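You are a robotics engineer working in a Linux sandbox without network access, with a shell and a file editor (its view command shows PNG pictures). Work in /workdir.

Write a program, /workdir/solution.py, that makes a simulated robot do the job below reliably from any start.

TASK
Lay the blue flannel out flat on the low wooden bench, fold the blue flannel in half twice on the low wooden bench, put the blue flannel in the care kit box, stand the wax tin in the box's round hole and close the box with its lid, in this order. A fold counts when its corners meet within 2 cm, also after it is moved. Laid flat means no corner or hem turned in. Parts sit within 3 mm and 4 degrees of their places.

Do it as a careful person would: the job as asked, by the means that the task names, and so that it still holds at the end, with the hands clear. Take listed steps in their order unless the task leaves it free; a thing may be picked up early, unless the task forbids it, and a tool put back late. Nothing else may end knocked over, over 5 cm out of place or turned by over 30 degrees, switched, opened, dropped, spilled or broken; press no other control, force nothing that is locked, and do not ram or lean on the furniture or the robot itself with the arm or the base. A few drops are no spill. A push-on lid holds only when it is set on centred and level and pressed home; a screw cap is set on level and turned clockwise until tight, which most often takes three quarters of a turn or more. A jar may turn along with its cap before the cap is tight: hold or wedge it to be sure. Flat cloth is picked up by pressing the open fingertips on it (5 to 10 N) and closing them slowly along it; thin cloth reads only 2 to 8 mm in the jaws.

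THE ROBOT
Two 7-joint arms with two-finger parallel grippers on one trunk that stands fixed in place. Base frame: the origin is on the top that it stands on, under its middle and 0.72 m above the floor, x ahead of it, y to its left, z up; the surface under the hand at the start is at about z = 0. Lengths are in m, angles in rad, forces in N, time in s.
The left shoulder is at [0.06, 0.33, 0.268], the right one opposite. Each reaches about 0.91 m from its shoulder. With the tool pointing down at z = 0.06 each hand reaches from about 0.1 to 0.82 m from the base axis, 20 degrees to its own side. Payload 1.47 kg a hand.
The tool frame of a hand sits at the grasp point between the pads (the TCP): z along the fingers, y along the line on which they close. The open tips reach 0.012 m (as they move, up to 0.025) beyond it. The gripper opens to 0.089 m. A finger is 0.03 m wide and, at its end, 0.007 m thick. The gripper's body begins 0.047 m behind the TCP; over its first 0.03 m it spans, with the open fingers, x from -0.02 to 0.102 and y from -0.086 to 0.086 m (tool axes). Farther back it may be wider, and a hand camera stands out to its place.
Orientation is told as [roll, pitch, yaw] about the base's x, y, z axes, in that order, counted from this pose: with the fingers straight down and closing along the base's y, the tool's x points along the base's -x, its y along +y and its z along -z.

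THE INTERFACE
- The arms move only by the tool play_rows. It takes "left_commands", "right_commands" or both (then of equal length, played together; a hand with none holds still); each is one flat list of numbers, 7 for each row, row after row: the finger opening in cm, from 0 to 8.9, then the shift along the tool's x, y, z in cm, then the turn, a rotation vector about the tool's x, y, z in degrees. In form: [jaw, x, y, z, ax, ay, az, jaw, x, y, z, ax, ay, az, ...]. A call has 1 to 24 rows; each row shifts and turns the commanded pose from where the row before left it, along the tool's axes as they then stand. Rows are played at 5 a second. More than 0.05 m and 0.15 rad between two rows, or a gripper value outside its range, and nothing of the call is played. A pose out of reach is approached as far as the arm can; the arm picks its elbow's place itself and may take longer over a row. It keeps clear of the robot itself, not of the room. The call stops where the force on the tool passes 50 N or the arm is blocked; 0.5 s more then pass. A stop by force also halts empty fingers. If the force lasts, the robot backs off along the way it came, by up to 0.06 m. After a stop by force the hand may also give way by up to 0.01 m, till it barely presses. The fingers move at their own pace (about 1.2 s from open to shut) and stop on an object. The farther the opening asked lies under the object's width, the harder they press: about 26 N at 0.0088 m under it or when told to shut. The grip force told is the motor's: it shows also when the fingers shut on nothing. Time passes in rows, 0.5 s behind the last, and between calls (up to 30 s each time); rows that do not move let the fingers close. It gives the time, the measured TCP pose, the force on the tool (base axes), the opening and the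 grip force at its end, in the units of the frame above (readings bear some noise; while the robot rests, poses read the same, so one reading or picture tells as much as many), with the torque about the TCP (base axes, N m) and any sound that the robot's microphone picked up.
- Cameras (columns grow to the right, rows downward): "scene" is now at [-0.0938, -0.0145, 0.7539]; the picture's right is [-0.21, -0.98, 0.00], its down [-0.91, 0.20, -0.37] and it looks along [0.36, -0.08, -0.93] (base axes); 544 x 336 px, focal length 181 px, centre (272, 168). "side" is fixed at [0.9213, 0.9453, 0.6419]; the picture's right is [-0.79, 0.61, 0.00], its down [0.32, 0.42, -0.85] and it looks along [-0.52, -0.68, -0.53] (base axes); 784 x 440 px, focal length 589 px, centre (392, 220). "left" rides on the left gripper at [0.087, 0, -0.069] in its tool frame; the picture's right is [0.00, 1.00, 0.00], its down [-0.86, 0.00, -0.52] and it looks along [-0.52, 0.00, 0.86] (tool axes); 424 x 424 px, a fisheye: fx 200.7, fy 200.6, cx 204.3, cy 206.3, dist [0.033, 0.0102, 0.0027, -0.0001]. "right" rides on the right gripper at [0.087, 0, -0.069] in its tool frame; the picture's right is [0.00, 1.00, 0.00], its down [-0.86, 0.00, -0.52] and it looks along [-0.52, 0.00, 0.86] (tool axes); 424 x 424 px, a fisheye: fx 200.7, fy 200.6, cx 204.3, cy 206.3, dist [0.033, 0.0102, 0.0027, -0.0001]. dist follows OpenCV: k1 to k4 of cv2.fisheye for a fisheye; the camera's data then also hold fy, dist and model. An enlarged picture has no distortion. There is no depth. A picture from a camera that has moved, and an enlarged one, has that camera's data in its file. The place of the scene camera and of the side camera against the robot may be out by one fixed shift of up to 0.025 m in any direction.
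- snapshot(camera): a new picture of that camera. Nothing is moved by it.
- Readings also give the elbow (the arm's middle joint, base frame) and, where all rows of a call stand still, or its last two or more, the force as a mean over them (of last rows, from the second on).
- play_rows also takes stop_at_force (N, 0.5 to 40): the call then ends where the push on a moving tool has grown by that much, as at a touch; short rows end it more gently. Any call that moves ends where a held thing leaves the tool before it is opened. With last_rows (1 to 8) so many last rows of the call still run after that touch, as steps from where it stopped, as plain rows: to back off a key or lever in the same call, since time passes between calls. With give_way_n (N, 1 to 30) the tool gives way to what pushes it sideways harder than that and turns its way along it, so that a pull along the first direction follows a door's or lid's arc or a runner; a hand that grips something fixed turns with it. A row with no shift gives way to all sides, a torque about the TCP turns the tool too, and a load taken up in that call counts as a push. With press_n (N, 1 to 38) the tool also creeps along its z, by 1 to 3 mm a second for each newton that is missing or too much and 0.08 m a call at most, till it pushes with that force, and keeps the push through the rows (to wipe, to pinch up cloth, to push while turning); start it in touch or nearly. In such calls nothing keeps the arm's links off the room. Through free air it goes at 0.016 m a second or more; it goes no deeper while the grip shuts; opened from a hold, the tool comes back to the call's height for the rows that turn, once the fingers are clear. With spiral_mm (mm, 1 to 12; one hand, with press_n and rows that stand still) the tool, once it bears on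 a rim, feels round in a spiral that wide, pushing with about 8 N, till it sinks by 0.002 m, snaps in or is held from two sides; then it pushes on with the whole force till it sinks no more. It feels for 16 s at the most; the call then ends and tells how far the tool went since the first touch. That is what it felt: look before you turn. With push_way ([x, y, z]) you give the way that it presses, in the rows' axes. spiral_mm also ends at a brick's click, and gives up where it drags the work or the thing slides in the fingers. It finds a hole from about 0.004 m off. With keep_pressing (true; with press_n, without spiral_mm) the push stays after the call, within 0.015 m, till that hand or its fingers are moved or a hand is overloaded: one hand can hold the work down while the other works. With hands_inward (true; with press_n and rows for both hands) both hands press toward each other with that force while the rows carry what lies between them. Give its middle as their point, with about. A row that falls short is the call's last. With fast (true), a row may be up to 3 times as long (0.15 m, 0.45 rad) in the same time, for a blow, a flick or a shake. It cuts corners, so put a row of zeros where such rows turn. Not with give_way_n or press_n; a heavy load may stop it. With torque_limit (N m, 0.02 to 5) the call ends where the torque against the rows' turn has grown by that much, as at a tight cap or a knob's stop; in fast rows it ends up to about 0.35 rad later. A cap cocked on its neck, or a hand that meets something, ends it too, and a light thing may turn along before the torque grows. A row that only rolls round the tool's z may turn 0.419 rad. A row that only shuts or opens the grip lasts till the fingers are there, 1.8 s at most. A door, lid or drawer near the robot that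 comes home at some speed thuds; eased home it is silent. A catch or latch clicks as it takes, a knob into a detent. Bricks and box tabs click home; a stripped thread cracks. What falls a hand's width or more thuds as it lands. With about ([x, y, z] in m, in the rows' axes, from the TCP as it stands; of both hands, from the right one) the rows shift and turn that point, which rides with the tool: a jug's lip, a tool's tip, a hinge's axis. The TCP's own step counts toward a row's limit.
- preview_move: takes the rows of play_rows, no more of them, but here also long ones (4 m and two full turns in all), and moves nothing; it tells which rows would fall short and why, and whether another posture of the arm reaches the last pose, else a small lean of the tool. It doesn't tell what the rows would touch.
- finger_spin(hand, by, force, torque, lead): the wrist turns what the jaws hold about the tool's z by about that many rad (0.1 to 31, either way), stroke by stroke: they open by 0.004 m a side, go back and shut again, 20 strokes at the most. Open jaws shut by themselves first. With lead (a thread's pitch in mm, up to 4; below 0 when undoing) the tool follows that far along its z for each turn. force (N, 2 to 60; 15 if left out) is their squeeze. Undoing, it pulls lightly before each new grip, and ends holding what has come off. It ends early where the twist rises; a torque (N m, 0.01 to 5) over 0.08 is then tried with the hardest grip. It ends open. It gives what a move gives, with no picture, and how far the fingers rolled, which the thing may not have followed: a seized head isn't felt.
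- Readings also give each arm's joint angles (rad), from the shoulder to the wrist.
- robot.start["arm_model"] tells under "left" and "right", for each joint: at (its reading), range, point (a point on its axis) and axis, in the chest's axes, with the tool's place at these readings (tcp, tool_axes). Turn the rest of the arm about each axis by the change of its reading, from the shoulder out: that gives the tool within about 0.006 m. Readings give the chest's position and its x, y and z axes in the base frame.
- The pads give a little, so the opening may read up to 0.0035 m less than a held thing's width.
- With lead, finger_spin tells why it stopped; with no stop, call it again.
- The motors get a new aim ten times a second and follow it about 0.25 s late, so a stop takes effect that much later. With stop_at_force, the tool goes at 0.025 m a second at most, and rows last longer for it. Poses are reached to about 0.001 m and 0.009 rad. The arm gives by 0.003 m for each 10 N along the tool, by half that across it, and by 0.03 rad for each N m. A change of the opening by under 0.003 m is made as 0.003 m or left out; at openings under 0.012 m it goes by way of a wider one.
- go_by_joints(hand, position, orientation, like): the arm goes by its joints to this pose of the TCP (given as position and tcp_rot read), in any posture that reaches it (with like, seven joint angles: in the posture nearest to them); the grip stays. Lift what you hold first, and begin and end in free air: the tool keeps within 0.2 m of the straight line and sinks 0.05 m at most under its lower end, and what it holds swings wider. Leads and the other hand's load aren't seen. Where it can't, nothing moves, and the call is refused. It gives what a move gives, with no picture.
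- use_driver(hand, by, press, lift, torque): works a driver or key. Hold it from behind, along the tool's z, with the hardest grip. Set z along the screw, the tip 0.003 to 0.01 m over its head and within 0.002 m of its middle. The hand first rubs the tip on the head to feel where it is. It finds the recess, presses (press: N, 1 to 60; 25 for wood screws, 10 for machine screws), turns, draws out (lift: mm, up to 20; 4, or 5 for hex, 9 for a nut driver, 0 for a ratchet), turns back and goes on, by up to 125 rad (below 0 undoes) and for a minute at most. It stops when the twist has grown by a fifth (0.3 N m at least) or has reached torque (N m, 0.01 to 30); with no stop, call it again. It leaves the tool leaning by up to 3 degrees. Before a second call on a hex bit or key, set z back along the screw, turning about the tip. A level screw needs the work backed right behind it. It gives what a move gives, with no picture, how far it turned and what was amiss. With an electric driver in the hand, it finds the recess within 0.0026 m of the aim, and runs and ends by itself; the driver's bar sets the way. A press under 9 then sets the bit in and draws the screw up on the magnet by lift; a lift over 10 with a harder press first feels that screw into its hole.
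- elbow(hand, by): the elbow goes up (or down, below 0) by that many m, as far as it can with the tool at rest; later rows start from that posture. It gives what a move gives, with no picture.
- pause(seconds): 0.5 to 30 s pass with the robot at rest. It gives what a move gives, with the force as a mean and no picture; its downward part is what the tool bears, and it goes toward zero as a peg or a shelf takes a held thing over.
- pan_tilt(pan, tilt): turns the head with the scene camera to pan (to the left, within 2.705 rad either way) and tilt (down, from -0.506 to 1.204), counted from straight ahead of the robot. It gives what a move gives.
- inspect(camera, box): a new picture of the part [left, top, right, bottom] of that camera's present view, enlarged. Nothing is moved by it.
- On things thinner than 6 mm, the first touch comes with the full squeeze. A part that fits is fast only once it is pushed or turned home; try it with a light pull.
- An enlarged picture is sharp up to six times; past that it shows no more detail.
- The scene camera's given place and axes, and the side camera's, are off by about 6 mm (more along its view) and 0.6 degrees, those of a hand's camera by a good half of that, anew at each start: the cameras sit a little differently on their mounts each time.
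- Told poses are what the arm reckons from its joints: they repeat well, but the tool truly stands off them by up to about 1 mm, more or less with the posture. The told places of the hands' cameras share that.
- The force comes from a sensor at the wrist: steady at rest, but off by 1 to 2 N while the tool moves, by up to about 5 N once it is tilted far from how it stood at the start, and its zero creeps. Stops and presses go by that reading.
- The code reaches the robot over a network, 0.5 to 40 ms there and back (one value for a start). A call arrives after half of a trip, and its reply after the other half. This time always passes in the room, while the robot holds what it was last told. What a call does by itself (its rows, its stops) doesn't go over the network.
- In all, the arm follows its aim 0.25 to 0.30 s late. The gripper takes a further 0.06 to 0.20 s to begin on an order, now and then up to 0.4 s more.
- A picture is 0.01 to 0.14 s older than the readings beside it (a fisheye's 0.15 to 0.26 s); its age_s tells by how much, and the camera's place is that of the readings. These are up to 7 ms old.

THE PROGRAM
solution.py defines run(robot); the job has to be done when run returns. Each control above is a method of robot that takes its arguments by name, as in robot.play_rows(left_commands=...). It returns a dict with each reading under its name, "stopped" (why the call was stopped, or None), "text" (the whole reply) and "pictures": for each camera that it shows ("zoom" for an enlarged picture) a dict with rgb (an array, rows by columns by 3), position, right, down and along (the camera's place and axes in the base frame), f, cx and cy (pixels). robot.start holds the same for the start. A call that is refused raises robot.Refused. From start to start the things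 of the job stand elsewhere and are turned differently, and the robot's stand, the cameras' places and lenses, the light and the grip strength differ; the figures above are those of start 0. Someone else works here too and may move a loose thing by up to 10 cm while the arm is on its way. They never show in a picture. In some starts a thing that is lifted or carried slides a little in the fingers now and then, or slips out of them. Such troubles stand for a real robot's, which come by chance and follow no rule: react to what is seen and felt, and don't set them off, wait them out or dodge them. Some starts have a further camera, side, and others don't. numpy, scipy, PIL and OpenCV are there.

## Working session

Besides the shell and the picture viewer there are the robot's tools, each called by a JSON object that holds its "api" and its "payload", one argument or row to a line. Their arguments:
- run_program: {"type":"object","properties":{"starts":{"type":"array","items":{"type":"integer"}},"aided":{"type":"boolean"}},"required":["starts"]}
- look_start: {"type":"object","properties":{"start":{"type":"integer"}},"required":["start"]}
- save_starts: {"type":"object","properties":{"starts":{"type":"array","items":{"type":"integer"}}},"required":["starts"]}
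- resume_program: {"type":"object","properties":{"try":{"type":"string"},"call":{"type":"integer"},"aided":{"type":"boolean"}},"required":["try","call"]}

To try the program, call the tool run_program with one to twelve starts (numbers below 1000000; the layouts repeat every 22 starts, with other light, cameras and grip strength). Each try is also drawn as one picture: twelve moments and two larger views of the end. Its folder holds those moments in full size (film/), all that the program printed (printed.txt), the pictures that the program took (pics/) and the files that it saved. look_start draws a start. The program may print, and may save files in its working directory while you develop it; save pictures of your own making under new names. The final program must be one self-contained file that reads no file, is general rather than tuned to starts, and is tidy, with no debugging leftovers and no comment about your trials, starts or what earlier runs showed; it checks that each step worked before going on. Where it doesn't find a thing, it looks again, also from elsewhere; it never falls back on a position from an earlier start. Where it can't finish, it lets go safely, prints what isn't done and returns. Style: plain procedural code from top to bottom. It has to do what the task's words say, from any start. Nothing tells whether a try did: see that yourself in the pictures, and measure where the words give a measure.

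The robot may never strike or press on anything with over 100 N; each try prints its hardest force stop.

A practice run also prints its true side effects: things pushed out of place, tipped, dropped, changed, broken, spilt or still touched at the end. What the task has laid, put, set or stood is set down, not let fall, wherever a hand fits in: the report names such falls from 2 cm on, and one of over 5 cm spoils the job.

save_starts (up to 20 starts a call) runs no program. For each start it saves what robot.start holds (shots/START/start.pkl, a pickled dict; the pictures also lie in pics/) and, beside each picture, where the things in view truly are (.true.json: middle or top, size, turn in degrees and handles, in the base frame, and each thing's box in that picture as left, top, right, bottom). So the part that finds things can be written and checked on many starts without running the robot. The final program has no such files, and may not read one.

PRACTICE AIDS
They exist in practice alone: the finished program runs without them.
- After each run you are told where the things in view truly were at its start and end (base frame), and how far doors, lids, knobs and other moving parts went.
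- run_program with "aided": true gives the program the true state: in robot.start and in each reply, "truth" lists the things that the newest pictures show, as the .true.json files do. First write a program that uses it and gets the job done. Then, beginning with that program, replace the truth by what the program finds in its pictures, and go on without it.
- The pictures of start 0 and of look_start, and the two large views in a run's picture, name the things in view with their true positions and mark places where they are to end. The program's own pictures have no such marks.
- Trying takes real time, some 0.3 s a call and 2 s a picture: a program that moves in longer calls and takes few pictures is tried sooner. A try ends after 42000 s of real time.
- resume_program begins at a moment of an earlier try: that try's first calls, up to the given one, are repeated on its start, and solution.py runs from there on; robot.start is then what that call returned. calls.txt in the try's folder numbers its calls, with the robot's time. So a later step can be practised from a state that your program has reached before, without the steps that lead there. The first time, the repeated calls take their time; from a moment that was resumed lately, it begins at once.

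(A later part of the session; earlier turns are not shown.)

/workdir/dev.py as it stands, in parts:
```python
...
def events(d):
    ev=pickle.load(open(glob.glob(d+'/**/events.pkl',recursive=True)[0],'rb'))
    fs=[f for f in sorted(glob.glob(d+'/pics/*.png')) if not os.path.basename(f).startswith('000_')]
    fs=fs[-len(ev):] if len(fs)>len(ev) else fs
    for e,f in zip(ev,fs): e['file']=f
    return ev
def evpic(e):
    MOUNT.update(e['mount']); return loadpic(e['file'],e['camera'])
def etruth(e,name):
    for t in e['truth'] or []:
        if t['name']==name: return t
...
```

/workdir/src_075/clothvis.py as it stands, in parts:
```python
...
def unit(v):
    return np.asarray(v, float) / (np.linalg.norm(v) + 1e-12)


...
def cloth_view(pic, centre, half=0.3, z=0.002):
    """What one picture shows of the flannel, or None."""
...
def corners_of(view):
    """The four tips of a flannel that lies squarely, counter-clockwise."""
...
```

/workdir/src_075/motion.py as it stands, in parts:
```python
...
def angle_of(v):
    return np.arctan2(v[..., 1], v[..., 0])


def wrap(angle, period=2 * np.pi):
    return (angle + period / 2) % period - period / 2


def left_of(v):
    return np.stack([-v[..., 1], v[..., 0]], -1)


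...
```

```bash
cd /workdir; cat > /tmp/f2meas.py <<'E'
exec(open('/workdir/dev.py').read())
import re
def log(*a): pass
rows=[]
for d in sorted(glob.glob('runs/07[0-9]_start*')+glob.glob('runs/069_start*')):
    T=open(d+'/log.txt').read()
    m=list(re.finditer(r'\[ *([\d.]+) +\d+\] seen 1 true (\[\[.*\]\])',T))
    if not m: continue
    t0=float(m[0][1]); EV=events(d); e=[e for e in EV if e['tag']=='zoom' and abs(e['clock']-t0)<0.3][-1]
    oc=np.array(etruth(e,'blue flannel')['own_corners'])
    pic=evpic(e); v=cloth_view(pic,oc[:,:2].mean(0)); c=corners_of(v)
    out=unit(oc[1,:2]+oc[2,:2]-oc[0,:2]-oc[3,:2]); side=left_of(out)
    cf=c[np.linalg.norm(c-oc[2,:2],axis=1).argmin()]; cn=c[np.linalg.norm(c-oc[3,:2],axis=1).argmin()]
    ef=1000*((cf@out)-max(oc[1,:2]@out,oc[2,:2]@out)); en=1000*(cn@out-min(oc[0,:2]@out,oc[3,:2]@out))
    sf=1000*((cf@side)-max(oc[1,:2]@side,oc[2,:2]@side)); sn=1000*(cn@side-max(oc[0,:2]@side,oc[3,:2]@side))
    yaw=e['pose']['left'][3]
    rows.append((ef,en,sf,sn))
    print(d[5:8],d[14:],'far %+.1f near %+.1f | side %+.1f %+.1f'%(ef,en,sf,sn),'yaw rel %.0f'%np.degrees(wrap(yaw-angle_of(out))),'z',(oc[:,2]*1000).round(),'mount',e['mount']['left'].round(4))
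r=np.array(rows); print(r.mean(0),r.std(0),np.corrcoef(r.T).round(2))
E
python3 /tmp/f2meas.py; sed -n '/^def frame(/,/^def rays/p;/^def calibrate/,$p' src/vis.py | head -70
```

```text
069 110 far -3.0 near -5.0 | side -2.2 +1.3 yaw rel -180 z [ 1.  1.  1. 11.] mount [ 0.0024  0.0031  0.0036  0.012  -0.0066  0.0012]
069 111 far +0.9 near +0.6 | side -0.8 -1.6 yaw rel -180 z [1. 1. 1. 1.] mount [ 0.0025  0.0008  0.0053  0.0039  0.0066 -0.0007]
069 114 far +2.2 near -1.8 | side -0.8 +0.2 yaw rel -180 z [1. 1. 1. 3.] mount [ 0.0024  0.0017  0.0025 -0.0004  0.0031 -0.003 ]
069 119 far +1.4 near -1.8 | side -0.3 -1.4 yaw rel -180 z [1. 1. 1. 3.] mount [ 0.0012 -0.0028 -0.004   0.0044 -0.0038  0.0003]
069 120 far +2.6 near -0.9 | side -0.8 -2.2 yaw rel 180 z [1. 1. 2. 3.] mount [-0.0012  0.0007  0.009  -0.0006 -0.0042  0.0011]
069 121 far +1.4 near -1.9 | side -0.8 -0.7 yaw rel -180 z [1. 1. 1. 2.] mount [ 0.0053 -0.0026  0.0045  0.0015 -0.0057 -0.0003]
069 123 far +2.5 near -1.5 | side -1.4 -1.3 yaw rel 180 z [1. 1. 1. 2.] mount [-0.0009 -0.0016  0.0015 -0.0019  0.0005  0.003 ]
069 126 far -1.6 near -3.4 | side +0.1 -1.9 yaw rel -180 z [1. 1. 4. 3.] mount [ 0.0035  0.0006 -0.002   0.0043 -0.0005 -0.0004]
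069 129 far +0.2 near -4.0 | side +0.8 -0.0 yaw rel -180 z [1. 1. 1. 2.] mount [ 0.0016  0.0014  0.0035  0.002  -0.0034 -0.005 ]
070 132 far +0.5 near -2.7 | side -0.2 -0.0 yaw rel -180 z [1. 1. 1. 2.] mount [ 0.0025 -0.0033 -0.0017  0.0017 -0.0012  0.0035]
070 136 far +1.4 near -1.8 | side -0.3 +0.9 yaw rel -180 z [1. 1. 1. 2.] mount [-0.0035  0.0022 -0.0035  0.0031  0.0014  0.0021]
070 141 far -0.0 near -3.9 | side +0.0 -1.1 yaw rel -180 z [1. 1. 1. 2.] mount [-0.0002  0.0009  0.0024  0.0005 -0.0054 -0.0069]
070 145 far +0.0 near -2.3 | side -0.8 -1.5 yaw rel 180 z [1. 1. 2. 2.] mount [ 0.0027 -0.0009 -0.0064  0.0006 -0.0034  0.0027]
070 146 far +0.8 near -3.0 | side -1.3 -1.0 yaw rel -179 z [1. 1. 1. 3.] mount [-0.0014 -0.0048  0.0089  0.0066 -0.0063  0.0018]
070 149 far -3.4 near -4.5 | side -0.8 -1.0 yaw rel 180 z [1. 1. 1. 2.] mount [ 0.0017  0.0003  0.0012 -0.0019  0.0058  0.003 ]
070 150 far +0.6 near -3.6 | side +0.1 -0.9 yaw rel -180 z [1. 1. 1. 3.] mount [ 0.0018 -0.     -0.0032 -0.0046  0.0031 -0.0012]
070 151 far -0.0 near -3.5 | side -0.3 -0.5 yaw rel -180 z [1. 1. 1. 2.] mount [-0.0003  0.0012  0.0027 -0.0004 -0.007  -0.0001]
070 153 far -0.6 near -1.8 | side -1.2 -0.7 yaw rel 180 z [1. 1. 1. 5.] mount [ 0.0009  0.0014  0.0012 -0.001  -0.0016 -0.0047]
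072 154 far -1.1 near -1.6 | side -0.5 +1.0 yaw rel 1 z [1. 1. 1. 2.] mount [ 0.001  -0.0001 -0.0087  0.003   0.0049  0.0011]
072 155 far +1.9 near -0.2 | side +0.7 -0.2 yaw rel -180 z [1. 1. 1. 3.] mount [ 0.0023  0.0021  0.0063 -0.0026  0.0002  0.0023]
072 158 far +0.9 near -0.5 | side -1.3 -0.3 yaw rel 180 z [1. 1. 1. 3.] mount [ 0.0019  0.0016 -0.0011  0.0066  0.0055 -0.0056]
072 159 far +0.3 near -3.1 | side -0.0 +0.1 yaw rel 180 z [1. 1. 2. 4.] mount [-0.0013 -0.      0.0008 -0.0007 -0.0022 -0.0064]
072 163 far +0.8 near -2.7 | side +0.5 +1.2 yaw rel 180 z [1. 1. 1. 3.] mount [ 0.0028 -0.0005 -0.0046 -0.0002  0.0098  0.002 ]
072 165 far -0.7 near -3.0 | side +1.7 +0.9 yaw rel -180 z [1. 1. 1. 2.] mount [-0.0019 -0.003  -0.0012 -0.0033 -0.0016 -0.0011]
072 167 far -2.3 near -3.6 | side +0.5 +1.3 yaw rel 180 z [1. 1. 1. 2.] mount [-0.0014 -0.0026  0.0077 -0.0006  0.0051  0.0028]
072 168 far -1.5 near -3.0 | side +0.2 -1.4 yaw rel -180 z [1. 1. 1. 3.] mount [-0.0008 -0.0011  0.0043  0.0009 -0.0008  0.0068]
072 171 far -1.1 near -4.2 | side -0.8 -1.0 yaw rel -180 z [1. 1. 1. 2.] mount [-0.0028 -0.0018  0.001   0.0079  0.003  -0.0046]
072 172 far +0.2 near -2.0 | side -0.0 -0.5 yaw rel -179 z [1. 1. 1. 2.] mount [0.0006 0.0009 0.0015 0.0013 0.0011 0.0046]
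072 173 far -1.2 near -3.5 | side +0.9 -0.3 yaw rel -180 z [1. 1. 1. 2.] mount [ 0.0011 -0.0002 -0.0024  0.0021  0.0005 -0.0022]
072 175 far +1.7 near -2.2 | side -2.1 -3.3 yaw rel 180 z [1. 1. 1. 3.] mount [ 0.0022 -0.0004 -0.0011  0.0049  0.002  -0.0003]
074 176 far -0.4 near -3.7 | side -1.7 -1.0 yaw rel -180 z [1. 1. 2. 3.] mount [-0.0022 -0.0042 -0.0022 -0.0058 -0.0022  0.    ]
074 177 far -0.9 near -2.6 | side +0.5 +0.9 yaw rel -180 z [1. 1. 1. 4.] mount [-0.0003 -0.001   0.0039  0.0024 -0.0021 -0.003 ]
074 180 far +0.7 near -2.1 | side -0.1 -0.7 yaw rel 180 z [1. 1. 1. 3.] mount [ 0.0002  0.0034 -0.0022  0.001   0.0013 -0.0035]
074 181 far -0.2 near -1.5 | side -2.4 -1.1 yaw rel 180 z [1. 1. 3. 4.] mount [ 0.0008  0.0007  0.0017  0.0042 -0.006  -0.0119]
074 185 far -0.2 near -2.9 | side -1.1 -1.5 yaw rel -180 z [1. 1. 1. 3.] mount [ 0.0025 -0.      0.0043  0.0004  0.0022  0.0004]
074 187 far +0.8 near -3.2 | side +0.6 +0.2 yaw rel -179 z [1. 1. 1. 2.] mount [-0.0031 -0.0017  0.002   0.0081 -0.0007 -0.0041]
074 189 far +2.1 near -2.4 | side -0.2 -1.3 yaw rel -180 z [1. 1. 1. 2.] mount [-0.0003  0.0008  0.0011 -0.0006 -0.0067 -0.0006]
074 195 far +0.6 near -5.4 | side -0.8 -1.0 yaw rel 180 z [1. 1. 1. 3.] mount [-0.0001 -0.0004  0.001   0.0031  0.0044 -0.0004]
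075 199 far +3.1 near -0.9 | side +0.3 -0.2 yaw rel 180 z [1. 1. 1. 3.] mount [-0.0022 -0.0019 -0.0136  0.002  -0.007   0.0027]
075 200 far -1.1 near -3.4 | side +0.4 +0.8 yaw rel -180 z [1. 1. 4. 4.] mount [ 0.0021  0.0028  0.0003  0.0059 -0.0004 -0.0008]
075 201 far +1.1 near -3.4 | side +0.1 -0.3 yaw rel 180 z [1. 1. 2. 4.] mount [ 0.0015 -0.0052 -0.0011  0.0074  0.0002  0.    ]
075 204 far -0.2 near -4.3 | side +0.9 -1.7 yaw rel -180 z [1. 5. 5. 3.] mount [ 0.0016 -0.0017  0.0036  0.0011  0.0036  0.0064]
075 205 far +1.3 near -2.6 | side +1.5 +0.6 yaw rel -180 z [1. 1. 1. 3.] mount [-0.0008 -0.0031 -0.0033 -0.0064 -0.0004 -0.0039]
075 206 far -3.5 near -4.7 | side -1.3 +0.5 yaw rel -180 z [1. 1. 1. 6.] mount [-0.0031 -0.0013 -0.0005 -0.0013  0.0064 -0.0019]
075 208 far -0.3 near -3.7 | side -2.0 -1.6 yaw rel 180 z [1. 1. 4. 3.] mount [-0.001  -0.0023 -0.001   0.0003 -0.0051 -0.0068]
075 210 far -1.8 near -4.6 | side -1.3 -1.4 yaw rel 180 z [1. 1. 2. 3.] mount [ 0.0006  0.0002  0.0041 -0.002  -0.0001  0.0017]
075 211 far -0.7 near -3.1 | side -0.2 -1.5 yaw rel -180 z [1. 1. 1. 3.] mount [ 0.0022  0.0009  0.0003  0.0067 -0.0068 -0.0019]
075 213 far -2.1 near -1.8 | side +0.0 +1.5 yaw rel -180 z [1. 1. 1. 8.] mount [-0.0007  0.0047 -0.0046 -0.0023 -0.     -0.0015]
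075 214 far -0.9 near -2.1 | side -0.5 +1.5 yaw rel -180 z [1. 1. 1. 3.] mount [-0.0008  0.0028  0.0006  0.0017  0.0022 -0.0053]
075 218 far -0.3 near -3.4 | side +0.1 -0.7 yaw rel -180 z [1. 1. 1. 3.] mount [ 0.0004  0.0001  0.0019 -0.0051 -0.0042  0.008 ]
[ 0.026  -2.7636 -0.3656 -0.4859] [1.4901 1.2462 0.908  1.0627] [[ 1.    0.59  0.07 -0.28]
 [ 0.59  1.   -0.02 -0.03]
 [ 0.07 -0.02  1.    0.38]
 [-0.28 -0.03  0.38  1.  ]]
def frame(pic, mount=None):
    """Place and axes (columns: right, down, along) of a picture's camera, with the mount's error taken out."""
    axes = np.stack([pic["right"], pic["down"], pic["along"]], 1)
    if mount is None:
        mount = MOUNT.get(pic.get("camera"), np.zeros(6))
    return pic["position"] + axes @ mount[:3], axes @ Rot.from_rotvec(mount[3:]).as_matrix()


def bend(pic, t):
    k = pic["dist"]
    return t * (1 + k[0] * t**2 + k[1] * t**4 + k[2] * t**6 + k[3] * t**8)


def project(pic, points, mount=None):
    eye, axes = frame(pic, mount)
    d = (np.asarray(points, float) - eye) @ axes
    if pic.get("model") == "fisheye":
        r = np.hypot(d[..., 0], d[..., 1]) + 1e-12
        scale = bend(pic, np.arctan2(r, d[..., 2])) / r
    else:
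        scale = 1 / np.maximum(d[..., 2], 1e-6)
    return d[..., :2] * scale[..., None] * [pic["f"], pic.get("fy", pic["f"])] + [pic["cx"] - HALF_PX, pic["cy"] - HALF_PX]


def rays(pic, pixels, mount=None):
def calibrate(camera, pics, centre):
    """Finds how a camera really sits on its hand, from the bench's marks as several pictures show them."""
    size, reach = 11, 15
    matches = []
    views = []
    for pic in pics:
        image, valid, points = top_view(pic, centre, 0.32, 0.0)
        grey = np.log(image.mean(2) + 8)
        fine = cv2.GaussianBlur(grey, (0, 0), 1.3) - cv2.GaussianBlur(grey, (0, 0), 6)
        valid &= np.linalg.norm(points[..., :2] - pic["position"][:2], axis=-1) < 1.3 * pic["position"][2]
        valid &= (image[..., 0] > image[..., 2]) & ~long_edges(fine, valid)
        views.append((fine, cv2.erode(valid.astype(np.uint8), np.ones((2 * size + 5,) * 2), borderValue=0)))
    for a, b in combinations(range(len(pics)), 2):
        both = views[a][1] & views[b][1] & (camera in (pics[a]["camera"], pics[b]["camera"]))
        both[:size + reach] = both[-size - reach:] = both[:, :size + reach] = both[:, -size - reach:] = 0
        spots = cv2.goodFeaturesToTrack(views[a][0], 120, 0.001, 14, mask=both, blockSize=9)
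        for j, i in ([] if spots is None else spots[:, 0].astype(int)):
            patch = views[a][0][i - size:i + size + 1, j - size:j + size + 1]
            wide = size + reach
            score = cv2.matchTemplate(views[b][0][i - wide:i + wide + 1, j - wide:j + wide + 1], patch, cv2.TM_CCOEFF_NORMED)
            m, n = np.unravel_index(score.argmax(), score.shape)
            rivals = score[np.hypot(*(np.indices(score.shape) - [[[m]], [[n]]])) > 4.5].max()
            if score[m, n] < max(0.7, rivals + 0.15) or not (0 < m < 2 * reach and 0 < n < 2 * reach):
                continue
            shift = [m - reach + peak_offset(*score[m - 1:m + 2, n]), n - reach + peak_offset(*score[m, n - 1:n + 2]), 0]
            matches.append((a, b, project(pics[a], points[i, j]), project(pics[b], points[i, j] + 0.001 * np.array(shift))))
    if len(matches) < 20:
        return False
    index = np.array([m[:2] for m in matches])
    pixels = np.array([m[2:] for m in matches])

    def misfit(mount):
        seen = np.zeros((len(matches), 2, 2))
        for k, pic in enumerate(pics):
            seen[index == k] = on_plane(pic, pixels[index == k], 0.0, mount if pic["camera"] == camera else None)[:, :2]
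        return np.r_[(seen[:, 0] - seen[:, 1]).ravel() * 1000, mount[:3] * 100, mount[3:] * 60]

    mount = np.zeros(6)
    for scale in (3.0, 1.0, 0.4):
        mount = least_squares(misfit, mount, loss="cauchy", f_scale=scale, x_scale=0.003).x
    agree = np.linalg.norm(misfit(mount)[:-6].reshape(-1, 2), axis=1) < 1.0
    log("calibration", len(matches), agree.sum(), np.median(np.abs(misfit(mount)[:-6])), mount * 1000)
    if agree.sum() < 15:
        return False
    MOUNT[camera] = mount
```

```bash
cd /workdir && ls && wc -l src/* && cat src/clothact.py
```

```text
build.py
bz.py
cfeat.py
cfit.py
corners028.pkl
cornerset.py
cornv.py
cpair.py
cs.py
curl.py
cview.py
cz.py
dev.py
dog.py
ed.py
f1data.py
f1meas.py
f2acc.py
f2cent.py
f2data.py
f2err.py
f2take.py
flatf.py
folderr.py
foldf.py
g1.py
g2.py
g3.py
gath.py
geo.py
gripv.py
heapv.py
inhand.py
j.py
lab.sh
lay.py
lidh.py
m.py
mkresume.py
mkvar.py
mock.py
ov.py
pairf.py
phase.py
pics
plant.py
pr.py
raw.py
runs
second.py
seq.py
shear.py
shearq.py
shots
sides.py
solution.py
src
src_027
src_028
src_029
src_032
src_033
src_037
src_038
src_039
src_040
src_043
src_044
src_045
src_046
src_048
src_053
src_056
src_058
src_059
src_064
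src_066
src_069
src_070b
src_072
src_074
src_075
st.sh
start0
strokez.py
t_fold.py
takev.py
teasev.py
ten.py
tentd.py
tinf.py
tinh.py
tinq.py
tinv.py
tipd.py
tipe.py
tipf.py
tipg.py
tools_ov.py
topq.py
tops.py
topv.py
v
zoomg.py
    90 src/base.py
   745 src/clothact.py
   197 src/clothvis.py
   192 src/devlog.py
    45 src/e1.py
    31 src/e10.py
    30 src/e2.py
   108 src/e3.py
    20 src/e4.py
   155 src/e5.py
    92 src/e6.py
    24 src/e7.py
    85 src/e8.py
    99 src/e9.py
    27 src/final.py
   135 src/find.py
    37 src/head.py
    28 src/l1.py
    44 src/l2.py
    34 src/l3.py
    86 src/l4.py
    73 src/l5.py
    56 src/l6.py
    18 src/l7.py
    37 src/l8.py
    74 src/l9.py
   313 src/motion.py
   141 src/plan.py
   213 src/rigid.py
   168 src/rigidact.py
    10 src/state.py
   125 src/vis.py
  3532 total

# ---------------------------------------------------------------- gripping the flannel

def come_down(grips):
    """From above onto the flannel, ready to stop at anything hard."""
    must(move({hand: changed(grip, z=0.05) for hand, grip in grips.items()}, jaw_step=0.02))
    if move(grips, step=0.01, stop_at_force=12):
        must(move(grips, step=0.005, stop_at_force=12))


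def wait_for_grip(hands):
    for _ in range(2):
        if min(ROBOT[hand + "_grasp_force"] for hand in hands) < 15:
            call("pause", seconds=0.6)
    note_bite(hands)


def squeeze(tracks, press):
    """Presses the open fingertips on the cloth and shuts them along it."""
    if play({hand: track[:1] * 2 + track for hand, track in tracks.items()}, press_n=press):
        play({hand: [changed(measured(hand), jaw=min(p[6], width(hand))) for p in track] for hand, track in tracks.items()}, press_n=press)
    wait_for_grip(tracks)


def with_opening(p, jaw):
    """The pose with another opening and the fingertips as high as before: wide open, the fingers reach less far."""
    return np.r_[p[:3] + tool_axes(p)[:, 2] * np.interp(jaw, (0.04, 0.06, 0.075, OPEN), (0, 0.004, 0.008, 0.013)), p[3:6], jaw]


def levelled(grips):
    """Presses the open fingertips on the cloth; returns the grips rolled so that both fingers of each hand bear alike."""
    come_down({hand: with_opening(grip, grip[6]) for hand, grip in grips.items()})
    free = {hand: np.array(ROBOT[hand + "_torque"]) for hand in grips}
    for _ in range(2):
        play({hand: [with_opening(grip, grip[6])] * 4 for hand, grip in grips.items()}, press_n=7)
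        twist = {hand: (ROBOT[hand + "_torque"] - free[hand])[:2] @ heading(grip[3]) for hand, grip in grips.items()}
        log("twist", twist)
        grips = {hand: tipped(grip, -left_of(heading(grip[3])), 0.04 * twist[hand]) for hand, grip in grips.items()}
    return grips


def shutting(grip):
    return [with_opening(grip, jaw) for jaw in (*np.linspace(grip[6], 0.013, 4), 0)]


def gather(grips, press=7):
    """Pushes the flannel up into a ridge between the fingertips."""
    squeeze({hand: shutting(grip) for hand, grip in levelled(grips).items()}, press)


def skim(grips, most):
    """Gathers the top of the flannel alone, with no more push than it takes. A hand that gets too little tries again a
    little farther in, one that gets too much tries clear of the ridge that it has made."""
    for thickest in (most, most, most, 0.012):
        STAT.append("skim")
        gather(grips, 4.5)
        ways = {hand: left_of(heading(grip[3])) for hand, grip in grips.items()}
        grips = {hand: changed(grip, xy=grip[:2] + ways[hand] * np.copysign(0.023 if width(hand) > most else 0.005, ways[hand] @ (AT["flannel"] - grip[:2])))
                 for hand, grip in grips.items() if not 0.00195 < width(hand) < thickest}
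        if not grips:
            return
        let_go(grips, 0.035)
    raise Trouble("the fingers caught nothing")


def scoop(hand, grip, inward):
    """One finger pushes the edge of the layers up against the other, which holds them down and gives way a little, so that
    the top layer doesn't bunch."""
    jaws = np.r_[np.arange(grip[6], 0.0125, -0.005), 0, 0]
    shares = np.minimum((grip[6] - jaws) / (grip[6] - 0.007), 1)
    come_down({hand: grip})
    squeeze({hand: [changed(grip, xy=grip[:2] + inward * share * (grip[6] + 0.007) / 2, jaw=jaw) for jaw, share in zip(jaws, shares)]}, 8)


def let_go(hands, opening=0.04, press=3):
    """Opens the fingers while they press, which flattens what they held, and draws the hands up."""
    jaws = [0, 0, 0, *np.linspace(0.0133, opening, round(opening / 0.013))]
    play({hand: [with_opening(measured(hand), jaw) for jaw in jaws] for hand in hands}, press_n=press)
    up = {hand: [changed(measured(hand), z=0.035, jaw=opening), leaned(hand, changed(measured(hand), z=0.1, jaw=opening, toward=(0, 0)))] for hand in hands}
    if move(up, step=[0.015, 0.04]):
        must(move(up, step=[0.015, 0.04]))


def free_hands():
    """Sets down whatever the hands hold, opens them and raises them, away from the other arm's shoulder."""
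    for hand in sorted(HANDS, key=lambda hand: np.linalg.norm(measured(hand)[:2] - SHOULDER[other(hand)])):
        if holds(hand) and not holds(other(hand)):
            move({hand: changed(measured(hand), z=0.007)}, step=0.02, stop_at_force=5)
        if JAW[hand] == 0:
            move({hand: changed(measured(hand), jaw=width(hand) + 0.025)}, rest=2)
        p = measured(hand)
        out = p[:2] - SHOULDER[other(hand)]
        if p[2] < 0.09 or np.linalg.norm(out) < 0.22:
            clear = changed(p, xy=p[:2] + unit(out) * max(0.26 - np.linalg.norm(out), 0), z=max(p[2], 0.12), toward=(0, 0))
            move({hand: leaned(hand, clear)}, step=0.02, stop_at_force=20)


# ---------------------------------------------------------------- laying the flannel flat
# A corner has its point, its two hems, and a side: which of them leads to the corner that the other hand takes.

def carried(p, pivot, to, turn):
    """A pose after the flannel has been turned about the pivot and brought with it to another place."""
    return np.r_[to + spun(p[:2] - pivot, turn), p[2], p[3] + turn, spun(p[4:6], turn), p[6]]


def carried_corner(corner, to):
    """A gripped corner as it lies when the hand has gone on to another pose."""
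    grip, turn = corner["grip"], to[3] - corner["grip"][3]
    return dict(corner, grip=to, point=to[:2] + spun(corner["point"] - grip[:2], turn), hems=spun(corner["hems"], turn))


def with_grip(corner, misses):
    """The corner with a grip across a hem, short of the tip, the outer finger just off the cloth and the inner one clear of
    folds. After a miss it is the other hem, after more the bite is wider."""
    side, wider = corner["side"], 0.01 * min(misses // 2, 2)
    side ^= int(corner["runs"][1 - side] < min(40, corner["runs"][side])) ^ misses % 2
    hem = corner["hems"][side]
    return dict(corner, grip=pose(corner["point"] + 0.021 * hem + (0.015 + wider / 2) * left_of(hem) * (1 - 2 * side), 0.007, angle_of(hem), 0.04 + wider))


def dragged(hand, corner, anchor):
    """The hand's pose when it has dragged a gripped corner away from the anchor."""
    end = drag_end(hand, anchor, corner["grip"][:2])
    return pose(end, 0.02, corner["grip"][3] + wrap(angle_of(anchor - end) - angle_of(corner["hems"].sum(0))), 0)


def spread_plan(corners, first, held):
    """The paths of both hands till the flannel lies at the work place, or None. The first hand brings its corner to held
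    before the other takes its own."""
    trailing = 1 - 2 * corners["right"]["side"]
    centre, along = work_place(trailing)
    back = trailing * left_of(along)
    line = centre - back * (SIDE / 2 - 0.012)
    taken = {**corners, first: carried_corner(corners[first], held)}
    across = unit(taken["left"]["grip"][:2] - taken["right"]["grip"][:2])
    half, paths = (SIDE - sum((corner["grip"][:2] - corner["point"]) @ corner["hems"][corner["side"]] for corner in taken.values())) / 2, {}
    for hand, sign in zip(HANDS, (1, -1)):
        grip, hem = taken[hand]["grip"], taken[hand]["hems"][taken[hand]["side"]]
        yaw = grip[3] + wrap(angle_of(-sign * across) - angle_of(hem)) + wrap(angle_of(along) - angle_of(across))
        taking = [corners[hand]["grip"], held, held] if hand == first else [changed(grip, z=ABSENT), changed(grip, z=0.1), grip]
        paths[hand] = taking + [changed(grip, xy=grip[:2] - 0.008 * sign * across, z=0.12, jaw=0),
                                pose(line + 0.36 * back + (half - 0.024) * sign * along, 0.275, yaw, 0), pose(line + half * sign * along, 0.01, yaw, 0)]
    paths = best_turns(paths)
    return paths and {"paths": paths, "centre": centre, "along": along, "back": back, "line": line,
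                      "halves": half + np.array([-0.029, -0.02, -0.013, -0.008, -0.004, -0.001, 0.002, 0.0045, 0.007])}


def tease(corners):
    """Presses shut fingertips on the very tips of corners and draws them out of the heap, clear of its pleats."""
    paths = {}
    for hand, corner in corners.items():
        out, straighter = -unit(corner["hems"].sum(0)), int(np.argmax(corner["runs"]))
        way = spun(-corner["hems"][straighter], 0.8 - 1.6 * straighter)
        choices = [free_stretch(hand, corner["point"] - 0.005 * out, spun(way, turn), 0.07 - 0.02 * abs(turn), -5, 0.015) for turn in (0, 0.4, -0.4, 0.8, -0.8, 1.2, -1.2)]
        paths[hand] = max(choices, key=lambda path: np.linalg.norm(path[2] - path[1]) if path else -1)
        STAT.append("tease %s%s(%d,%d):%.0f" % (hand[0], corner_name(corner["point"]), *corner["runs"], 1000 * np.linalg.norm(paths[hand][2] - paths[hand][1]) if paths[hand] else -1))
    if len(paths) > 1 and all(paths.values()):
        before, after = (np.linalg.norm((paths["left"][k] - paths["right"][k])[:2]) for k in (1, 2))
        share = np.clip((0.272 - before) / max(after - before, 0.001), 0.4, 1)
        STAT.append("share%.2f" % share)
        paths = {hand: [*path[:2], path[1] + share * (path[2] - path[1])] for hand, path in paths.items()}
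    if not stroke(paths, 5) and len(paths) > 1:
        STAT.append("singly")
        for hand, path in paths.items():
            stroke({hand: path}, 5)


def take_corner(hand, corner, misses):
    """Tells whether the fingers got a sound bite. They don't shut on more than one layer: that would tangle the flannel."""
    grip = leaned(hand, corner["grip"])
    travel({hand: leaned(hand, changed(grip, z=0.1))})
    come_down({hand: grip})
    play({hand: [grip] * 4}, press_n=7)
    STAT.append("(%d,%d)z%.1f" % (*corner["runs"], 1000 * measured(hand)[2]))
    if measured(hand)[2] > 0.0015 + 0.0005 * misses:
        must(move({hand: leaned(hand, changed(grip, z=0.1, toward=(0, 0)))}))
        tease({hand: corner})
        return False
    squeeze({hand: list(np.linspace(changed(grip, z=measured(hand)[2]), changed(grip, z=measured(hand)[2], jaw=0), 5))}, 7)
    if 0.0017 < width(hand) < 0.012:
        return True
    let_go([hand], grip[6])
    return False


def first_corner(view, misses):
    """Chooses two neighbouring corners. Returns the hand that takes the surer one, the corners, the plan, and whether the
    second has to be looked for again once the first has been pulled."""
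    found, outline = corners_around("left", view["outline"])
    lid_gaps = point_gaps(outline, footprint("lid"))
    under_lid = lid_gaps.min() < 0.012
    for doubt, a, b in neighbours(found, outline)[:8]:
        for corners in sorted(({"left": a, "right": b}, {"left": b, "right": a}), key=lambda c: -pair_room(c["left"]["point"], c["right"]["point"])):
            corners = {hand: with_grip(corner, misses) for hand, corner in corners.items()}
            room = {hand: min(finger_room(corner["grip"]) - 0.002, reach_room(hand, corner["grip"][:2], 0.02) + 0.01) for hand, corner in corners.items()}
            first = min(HANDS, key=lambda hand: corners[hand]["doubt"] + 100 * (room[hand] < 0) + 3.5 * (hand == "right")
                        + 8 * (under_lid and np.linalg.norm(corners[hand]["point"] - outline[lid_gaps.argmin()]) < 0.12))
            if room[first] < 0 or corners[first]["doubt"] > 4.5:
                continue
            grip, away = corners[first]["grip"], corners[first]["grip"][:2] - corners[other(first)]["grip"][:2]
            if not under_lid and room[other(first)] > 0 and doubt < 6.5 and pair_room(corners["left"]["point"], corners["right"]["point"]) > -0.06:
                for pull in np.maximum(np.array([0.14, 0.18, 0.21, 0.24]) - np.linalg.norm(away), 0):
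                    held = changed(grip, xy=grip[:2] + unit(away) * pull, z=0.012, jaw=0)
                    plan = finger_room(held) > 0 and spread_plan(corners, first, held)
                    if plan:
                        note_pair(corners, first, held)
                        return first, corners, plan, pull > 0.045
            tail = lid_gaps.argmin() if under_lid else np.linalg.norm(outline - grip[:2], axis=1).argmax()
            held = dragged(first, corners[first], outline[tail])
            moved = carried_corner(corners[first], held)
            hem = unit(moved["hems"].sum(0) + moved["hems"][moved["side"]])
            corners[other(first)] = with_grip({"point": moved["point"] + 0.28 * hem, "hems": np.array([-hem, -hem]), "runs": (0, 0), "side": 1 - moved["side"]}, 0)
            plan = spread_plan(corners, first, held)
            log("pair", doubt, first, corners, held, bool(plan))
            if plan:
                note_pair(corners, first, held)
                return first, corners, plan, True
    raise Trouble("no corner can be taken")


def second_corner(first, corner, near, misses):
    """Looks with the free hand for the neighbour of the corner that the first hand holds."""
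    hand, choices = other(first), []
    for found, side in product(corners_around(hand, rectangle(near, 0, (0.21, 0.21)))[0], (0, 1)):
        chord = corner["point"] - found["point"]
        misfit = max(np.linalg.norm(chord) - 0.305, 0) * 200 + max(0.23 - np.linalg.norm(chord), 0) * 20 + 2.5 * (1 - found["hems"][side] @ unit(chord))
        choices.append((found["doubt"] + misfit + 10 * min(np.linalg.norm(found["point"] - near), 0.1) + (side == corner["side"]), dict(found, side=side)))
    for (doubt, found), more in product(sorted(choices, key=lambda choice: choice[0]), (0, 1)):
        if doubt < 8 and np.linalg.norm(corner["point"] - found["point"]) > 0.12:
< truncated lines 369-588 >
...return
    raise Trouble("the flannel can't be pulled square")


# ---------------------------------------------------------------- folding the flannel

def tipped(p, way, angle):
    """The pose with the wrist tipped along way about the fingertips."""
    return pose_of(p[:3], Rot.from_rotvec(np.r_[left_of(way) * angle, 0]).as_matrix() @ tool_axes(p), p[3], p[6])


def leave_crease(hands, way, ahead, rise, opening):
    """Opens the fingers backward and draws the hands away forward, so that the crease lies down."""
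    paths = {}
    for hand in hands:
        p = changed(measured(hand), jaw=0.016)
        closing = tool_axes(p)[:, 1]
        p[:3] -= 0.004 * closing * np.sign(closing[:2] @ way)
        away = changed(p, xy=p[:2] + ahead * way, z=p[2] + rise, jaw=opening)
        paths[hand] = [p, away, leaned(hand, changed(away, z=0.1, toward=(0, 0)))]
    must(move({hand: path[0] for hand, path in paths.items()}, rest=2))
    must(move({hand: path[1:] for hand, path in paths.items()}, step=[0.008, 0.03]))


def middle_grips(view):
    """Grips at both ends of the flannel's middle line. The hem that trailed is wavy, so it looks a little farther out than it is."""
    corners = corners_of(view)
    mids = (corners + np.roll(corners, -1, 0)) / 2 + 0.0007 * AT["hem"]
    k = max(range(4), key=lambda k: pair_room(mids[k], mids[k - 2]))
    along, grips = unit(mids[k] - mids[k - 2]), {}
    for hand, mid, sign in zip(HANDS, (mids[k], mids[k - 2]), (1, -1)):
        choices = [pose(mid - sign * inset * along, 0.007, angle_of(along), 0.045) for inset in (0.012, 0.02, 0.028, 0.036)]
        grips[hand] = max(choices, key=lambda grip: min(finger_room(grip), 0.006))
    return grips


def first_fold_plan(view):
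    """The hands' paths for the first fold, the middle of its place, the way from there to its crease, and how far it turns."""
    grips, paths = middle_grips(view), {}
    for middle, way, turn in landing_places(grips):
        pivot, crease = (grips["left"][:2] + grips["right"][:2]) / 2, middle + CREASE_AHEAD * way
        share = next((share for share in (1, 0.8, 0.6, 0.4, 0.2) if all(
            within_reach(hand, tipped(carried(grip, pivot, crease + 0.035 * way, turn), way, share * LANDING[-1][2])) for hand, grip in grips.items())), 0)
        for hand, grip in grips.items():
            down = [tipped(changed(carried(grip, pivot, crease - behind * way, turn), z=z, jaw=0), way, share * tip) for behind, z, tip in LANDING]
            top = changed(grip, z=down[0][2], jaw=0)
            paths[hand] = np.array([grip, top, carried(top, pivot, (pivot + crease - LANDING[0][0] * way) / 2, turn / 2)] + down)
        best = best_turns(paths)
        if best:
            log("fold paths", "share", share, "gap", way_gap(best["left"], best["right"]))
            return best, middle, way, turn
    raise Trouble("the hands have no room to fold")


def wanted_skew(view):
    """The layer that the first fold puts underneath has the longer way round the second. With this skew it reaches a little
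    beyond the other at the end that is folded over."""
    way, turn = first_fold_plan(view)[2:]
    return 0.005 * (-1) ** (corners_of(view) @ spun(way + toward_box(way), -turn)).argmax()


def fold_first(view):
    """Takes the flannel on its middle line, lifts it till both halves hang, and lays them down together with the hands tipped
    forward. The half that faces along the way comes to lie underneath."""
    paths, middle, way, _ = first_fold_plan(view)
    travel({hand: changed(path[0], z=0.1) for hand, path in paths.items()})
    gather({hand: path[0] for hand, path in paths.items()})
    note_gather({hand: path[0] for hand, path in paths.items()})
    if not all(0.0015 < width(hand) < 0.006 and measured(hand)[2] < 0.0032 for hand in HANDS):
        let_go(HANDS, paths["left"][0, 6], 7)
        raise Trouble("the fingers got a poor bite")
    for hand, path in paths.items():
        inward = unit(paths[other(hand)][0, :2] - path[0, :2])
        path[:, :2] += spun(inward * ((measured(hand) - path[0])[:2] @ inward - 0.0005), path[:, 3] - path[0, 3])
    AT["flannel"], AT["creases"] = middle, [way]
    must(move({hand: path[1:4] for hand, path in paths.items()}, step=0.025, rest=2))
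    note_bite(paths)
    must(move({hand: path[4:] for hand, path in paths.items()}, step=0.02))
    leave_crease(HANDS, way, 0.036, 0.0075, 0.036)


def edge_toward(view, out):
    """The middle of the side of the flannel that faces about this way, on its very edge, and the side's normal."""
    corners = corners_of(view)
    sides = np.roll(corners, -1, 0) - corners
    k = cross(out, sides / side_lengths(corners)[:, None]).argmax()
    mid, out = corners[k] + sides[k] / 2, -left_of(unit(sides[k]))
    d = view["outline"] - mid
    near = (np.abs(cross(out, d)) < 0.02) & (np.abs(d @ out) < 0.04)
    return mid + out * np.median(d[near] @ out), out


def scoop_ends(grips, out):
    """One finger of each hand holds both layers down while the other, lower by their thickness and on the bare bench, pushes
    their edges up against it."""
    def closed_to(grip, jaw, z):
        return changed(grip, xy=grip[:2] - out * (grip[6] - max(jaw, 0.005)) / 2, z=z, jaw=jaw, toward=min(0.0033 / (jaw + 0.007), 0.14) * out)

    come_down({hand: closed_to(grip, grip[6], grip[2]) for hand, grip in grips.items()})
    note_load("free", grips, out)
    play({hand: [closed_to(grip, grip[6], 0.003)] * 5 for hand, grip in grips.items()}, press_n=12)
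    note_load("pressed", grips, out)
    squeeze({hand: [closed_to(grip, jaw, measured(hand)[2]) for jaw in (*np.arange(grip[6], 0.0125, -0.004), 0, 0)] for hand, grip in grips.items()}, 12)


def put_down(places, forward):
    """Opens the fingers, from which the ends unroll forward. Then one finger of each hand pins the cloth behind that place while
    the other wipes its end flat."""
    move({hand: changed(p, xy=p[:2] + 0.004 * forward, jaw=0.024) for hand, p in places.items()}, rest=3)
    must(move({hand: changed(measured(hand), z=0.045, jaw=0.024) for hand in places}, step=0.01))
    note_flap("released", {}, 0)
    starts = {hand: changed(p, xy=p[:2] - 0.007 * forward, z=0.012, jaw=0.013, toward=(0, 0)) for hand, p in places.items()}
    jaws = (*[0.013] * 4, *np.linspace(0.013, 0.053, 7), 0.053)
    come_down(starts)
    play({hand: [with_opening(changed(p, xy=p[:2] + forward * (jaw - p[6]) / 2), jaw) for jaw in jaws] for hand, p in starts.items()}, press_n=6)
    up = {hand: [changed(measured(hand), z=0.04), changed(measured(hand), z=0.1)] for hand in starts}
    if move(up, step=[0.012, 0.03]):
        must(move(up, step=[0.012, 0.03]))


def fold_second(view):
    """Takes the end of the doubled flannel at its two corners and lays it on the other end. What is in the fingers unrolls
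    forward when they open, so they stop short. The hand at the hems has to hold both layers, and no more than twice."""
    corners, out = corners_of(view), toward_box(AT["creases"][0])
    near, far = (sorted(corners[k], key=lambda corner: -corner @ left_of(out)) for k in np.argsort(corners @ out).reshape(2, 2))
    out, bite, paths = unit(sum(far) - sum(near)), 0.044, {}
    hem_hand = HANDS[int(left_of(out) @ AT["creases"][0] > 0)]
    for hand, sign, start, end in zip(HANDS, (1, -1), far, near):
        side = sign * left_of(out)
        edge, goal = start - 0.007 * side, end - 0.007 * side + (bite + 0.0015) * out
        held = edge - (bite - 0.002) * out
        paths[hand] = [pose(edge + (0.006 - bite) / 2 * out, 0.008, angle_of(-side), bite + 0.006, 0.06 * out)] + [
            pose(held + share * (goal - held), z, angle_of(-side), 0, 0.03 * side)
            for share, z in ((0, 0.025), (0.3, 0.095), (0.63, 0.1), (0.83, 0.058), (0.925, 0.032), (1, 0.016))]
    log("over", paths, way_gap(paths["left"], paths["right"]))
    paths = best_turns(paths)
    if paths is None:
        raise Trouble("the hands have no room to fold")
    note_origin(near[hem_hand == "right"], far[hem_hand == "right"], out, hem_hand)
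    travel({hand: changed(path[0], z=0.1) for hand, path in paths.items()})
    scoop_ends({hand: path[0] for hand, path in paths.items()}, out)
    move({hand: path[1] for hand, path in paths.items()}, step=0.01, rest=4)
    note_flap("lifted", {hand: path[0] for hand, path in paths.items()}, 0.1)
    if not (0.0025 < width(hem_hand) < 0.0072 and width(other(hem_hand)) > 0.0012):
        places = {hand: changed(path[1], z=0.008) for hand, path in paths.items()}
        move(places, step=0.01)
        put_down(places, out)
        note_flap("back", {hem_hand: paths[hem_hand][0]}, 0.1)
        return
    AT["flannel"], AT["creases"] = (sum(near) / 2 + view["centre"]) / 2, [AT["creases"][0], out]
    must(move({hand: path[2:4] for hand, path in paths.items()}, step=0.02))
    note_bite(paths)
    must(move({hand: path[4:] for hand, path in paths.items()}, step=0.015))
    note_flap("down", {}, 0)
    put_down({hand: path[-1] for hand, path in paths.items()}, -out)
    note_flap("left", {hem_hand: np.r_[AT["flannel"], 0.01]}, 0.12)


def into_box(view):
    """Takes the folded flannel by its last crease, a little toward the first, and draws it low over the box's near wall onto
    the felt."""
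    locate("box")
    (crease, out), (felt, forward) = edge_toward(view, AT["creases"][1]), way_into_box()
    left, turn = 0.02 * np.sign(left_of(out) @ AT["creases"][0]), wrap(angle_of(forward) - angle_of(out))
    grip = pose(crease + left * left_of(out) - 0.011 * out, 0.01, angle_of(out) + np.pi / 2, 0.042, 0.07 * out)
    path = best_turn("left", [grip, changed(grip, xy=grip[:2] - 0.016 * out, z=0.04, jaw=0, toward=(0, 0))] + [
        leaned("left", pose(felt + left * left_of(forward) + ahead * forward, z, grip[3] + turn, 0))
        for ahead, z in ((-0.17, 0.035), (-0.135, 0.07), (-0.07, 0.07), (0.01, 0.05), (0.055, 0.016))])
    travel({"left": changed(path[0], z=0.1)})
    scoop("left", path[0], -out)
    note_side("scooped")
    must(move({"left": path[1]}, step=0.015, rest=2))
    note_side("lifted")
    if not holds("left"):
        raise Trouble("the fingers caught nothing")
    AT["flannel"], AT["creases"] = felt, [spun(known, turn) for known in AT["creases"]]
    must(move({"left": path[2:]}, step=0.02))
    leave_crease(["left"], forward, 0.02, 0.025, 0.026)


def press_end(view):
    """Presses the end of the flap, which stands up a little, down on the layers under it."""
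    (across, along), felt = AT["creases"], way_into_box()[0]
    corner = corners_of(view)[(corners_of(view) @ (across + along)).argmin()] - felt
    spot = felt + max(corner @ across + 0.012, -0.07) * across + max(corner @ along + 0.012, -0.065) * along
    spot = best_turn("left", leaned("left", pose(spot, 0.02, angle_of(across), 0)))
    travel({"left": changed(spot, z=0.08)})
    come_down({"left": spot})
    play({"left": [spot] * 6}, press_n=6)
    move({"left": changed(spot, z=0.1)}, step=0.015)
    note_side("pressed")


def felt_outline():
    return rectangle(way_into_box()[0], AT["box"][2], (0.2, 0.2))


def lies_in_box(view):
    return inside(felt_outline(), view["outline"]) > -0.003


def recover():
    """After a mishap: frees the hands and looks where the things now are."""
    free_hands()
    find_things(sweep(0))


def lay_flat():
    """Looks at the flannel and does the next thing that it needs, till it lies flat and square. Returns that view of it."""
    spreads = teased = misses = failures = pulls = 0
    stroked, grain, AT["hem"] = [], np.zeros(2), None
    while ROBOT["clock"] < PATIENCE:
        try:
            view = see_flannel(0.39)
            cloth_stat(folds_shown(view), view)
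            if view["area"] > 0.7 * SIDE**2:
                AT["creases"] = []
            grain = grain * bool(stroked) + skew(view) * diagonal_turn(view) * (pulls == 0)
            if stroked and folds_shown(view, 0.001 * len(stroked)) == 0:
                excess = skew(view) - wanted_skew(view) + 0.003 * np.sign(grain @ diagonal_turn(view))
                if abs(excess) < 0.0035 + 0.001 * pulls or pulls == 3:
                    return view
                pulls += 1
                square_up(view, excess)
            elif AT["hem"] is not None and view["area"] > (0.8, 0.95, 0.968, 0.968, np.inf)[len(stroked)] * SIDE**2 and squarely(view) and failures < 2:
                smooth(view, stroked)
            elif AT["creases"] or failures > 1 or misses + teased > 4 or spreads > 3 or point_gaps(view["outline"], footprint("box")).min() < -0.02:
                spreads = teased = misses = failures = pulls = 0
                stroked = []
                if not peel(view):
                    STAT.append("drag out")
                    drag_out(view)
            else:
                stroked, pulls = [], 0
                outcome, failures = spread(view, misses, teased), 0
                spreads, misses, teased = (spreads + 1, 0, 0) if outcome == "spread" else (spreads, misses + (outcome == "missed"), teased + 1)
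        except MISHAPS as trouble:
            note_trouble(trouble)
            failures += 1
            recover()
    raise GivenUp("the flannel would not lie as it should")


def advance(step, view, before, after):
    """Does a step and returns the view of its result. It is repeated only while the flannel still lies as it did."""
    for _ in range(4):
        try:
            step(view)
        except MISHAPS as trouble:
            note_trouble(trouble)
            recover()
        view = see_flannel(0.33 if after == 1 else 0.26)
        stage = folds_shown(view)
        if stage == 2 and lies_in_box(view):
            stage = BOXED
        cloth_stat(stage, view)
        if after > 1 and len(AT["creases"]) == 2: stack_stat(view)
        if stage == after:
            return view
        if stage != before:
            break
    raise Undone("the flannel doesn't lie neatly")


def persist(step, *arguments):
    """Repeats a step till it finds its work done."""
    reason = "it doesn't sit in its place"
    for _ in range(10):
        try:
            if step(*arguments):
                return
        except MISHAPS as trouble:
            note_trouble(trouble)
            reason = str(trouble)
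            free_hands()
    raise GivenUp(reason)


def pack_flannel():
    """Lays the flannel flat, folds it twice and puts it in the box. Where a step leaves it untidy, it starts again."""
    while True:
        try:
            view = lay_flat()
            view = advance(fold_first, view, 0, 1)
            view = advance(fold_second, view, 1, 2)
            view = advance(into_box, view, 2, BOXED)
            persist(locate, "box")
            if lies_in_box(view):
                break
        except (Undone, *MISHAPS) as trouble:
            note_trouble(trouble)
            free_hands()
    try:
        press_end(view)
    except MISHAPS as trouble:
        note_trouble(trouble)
        free_hands()
```

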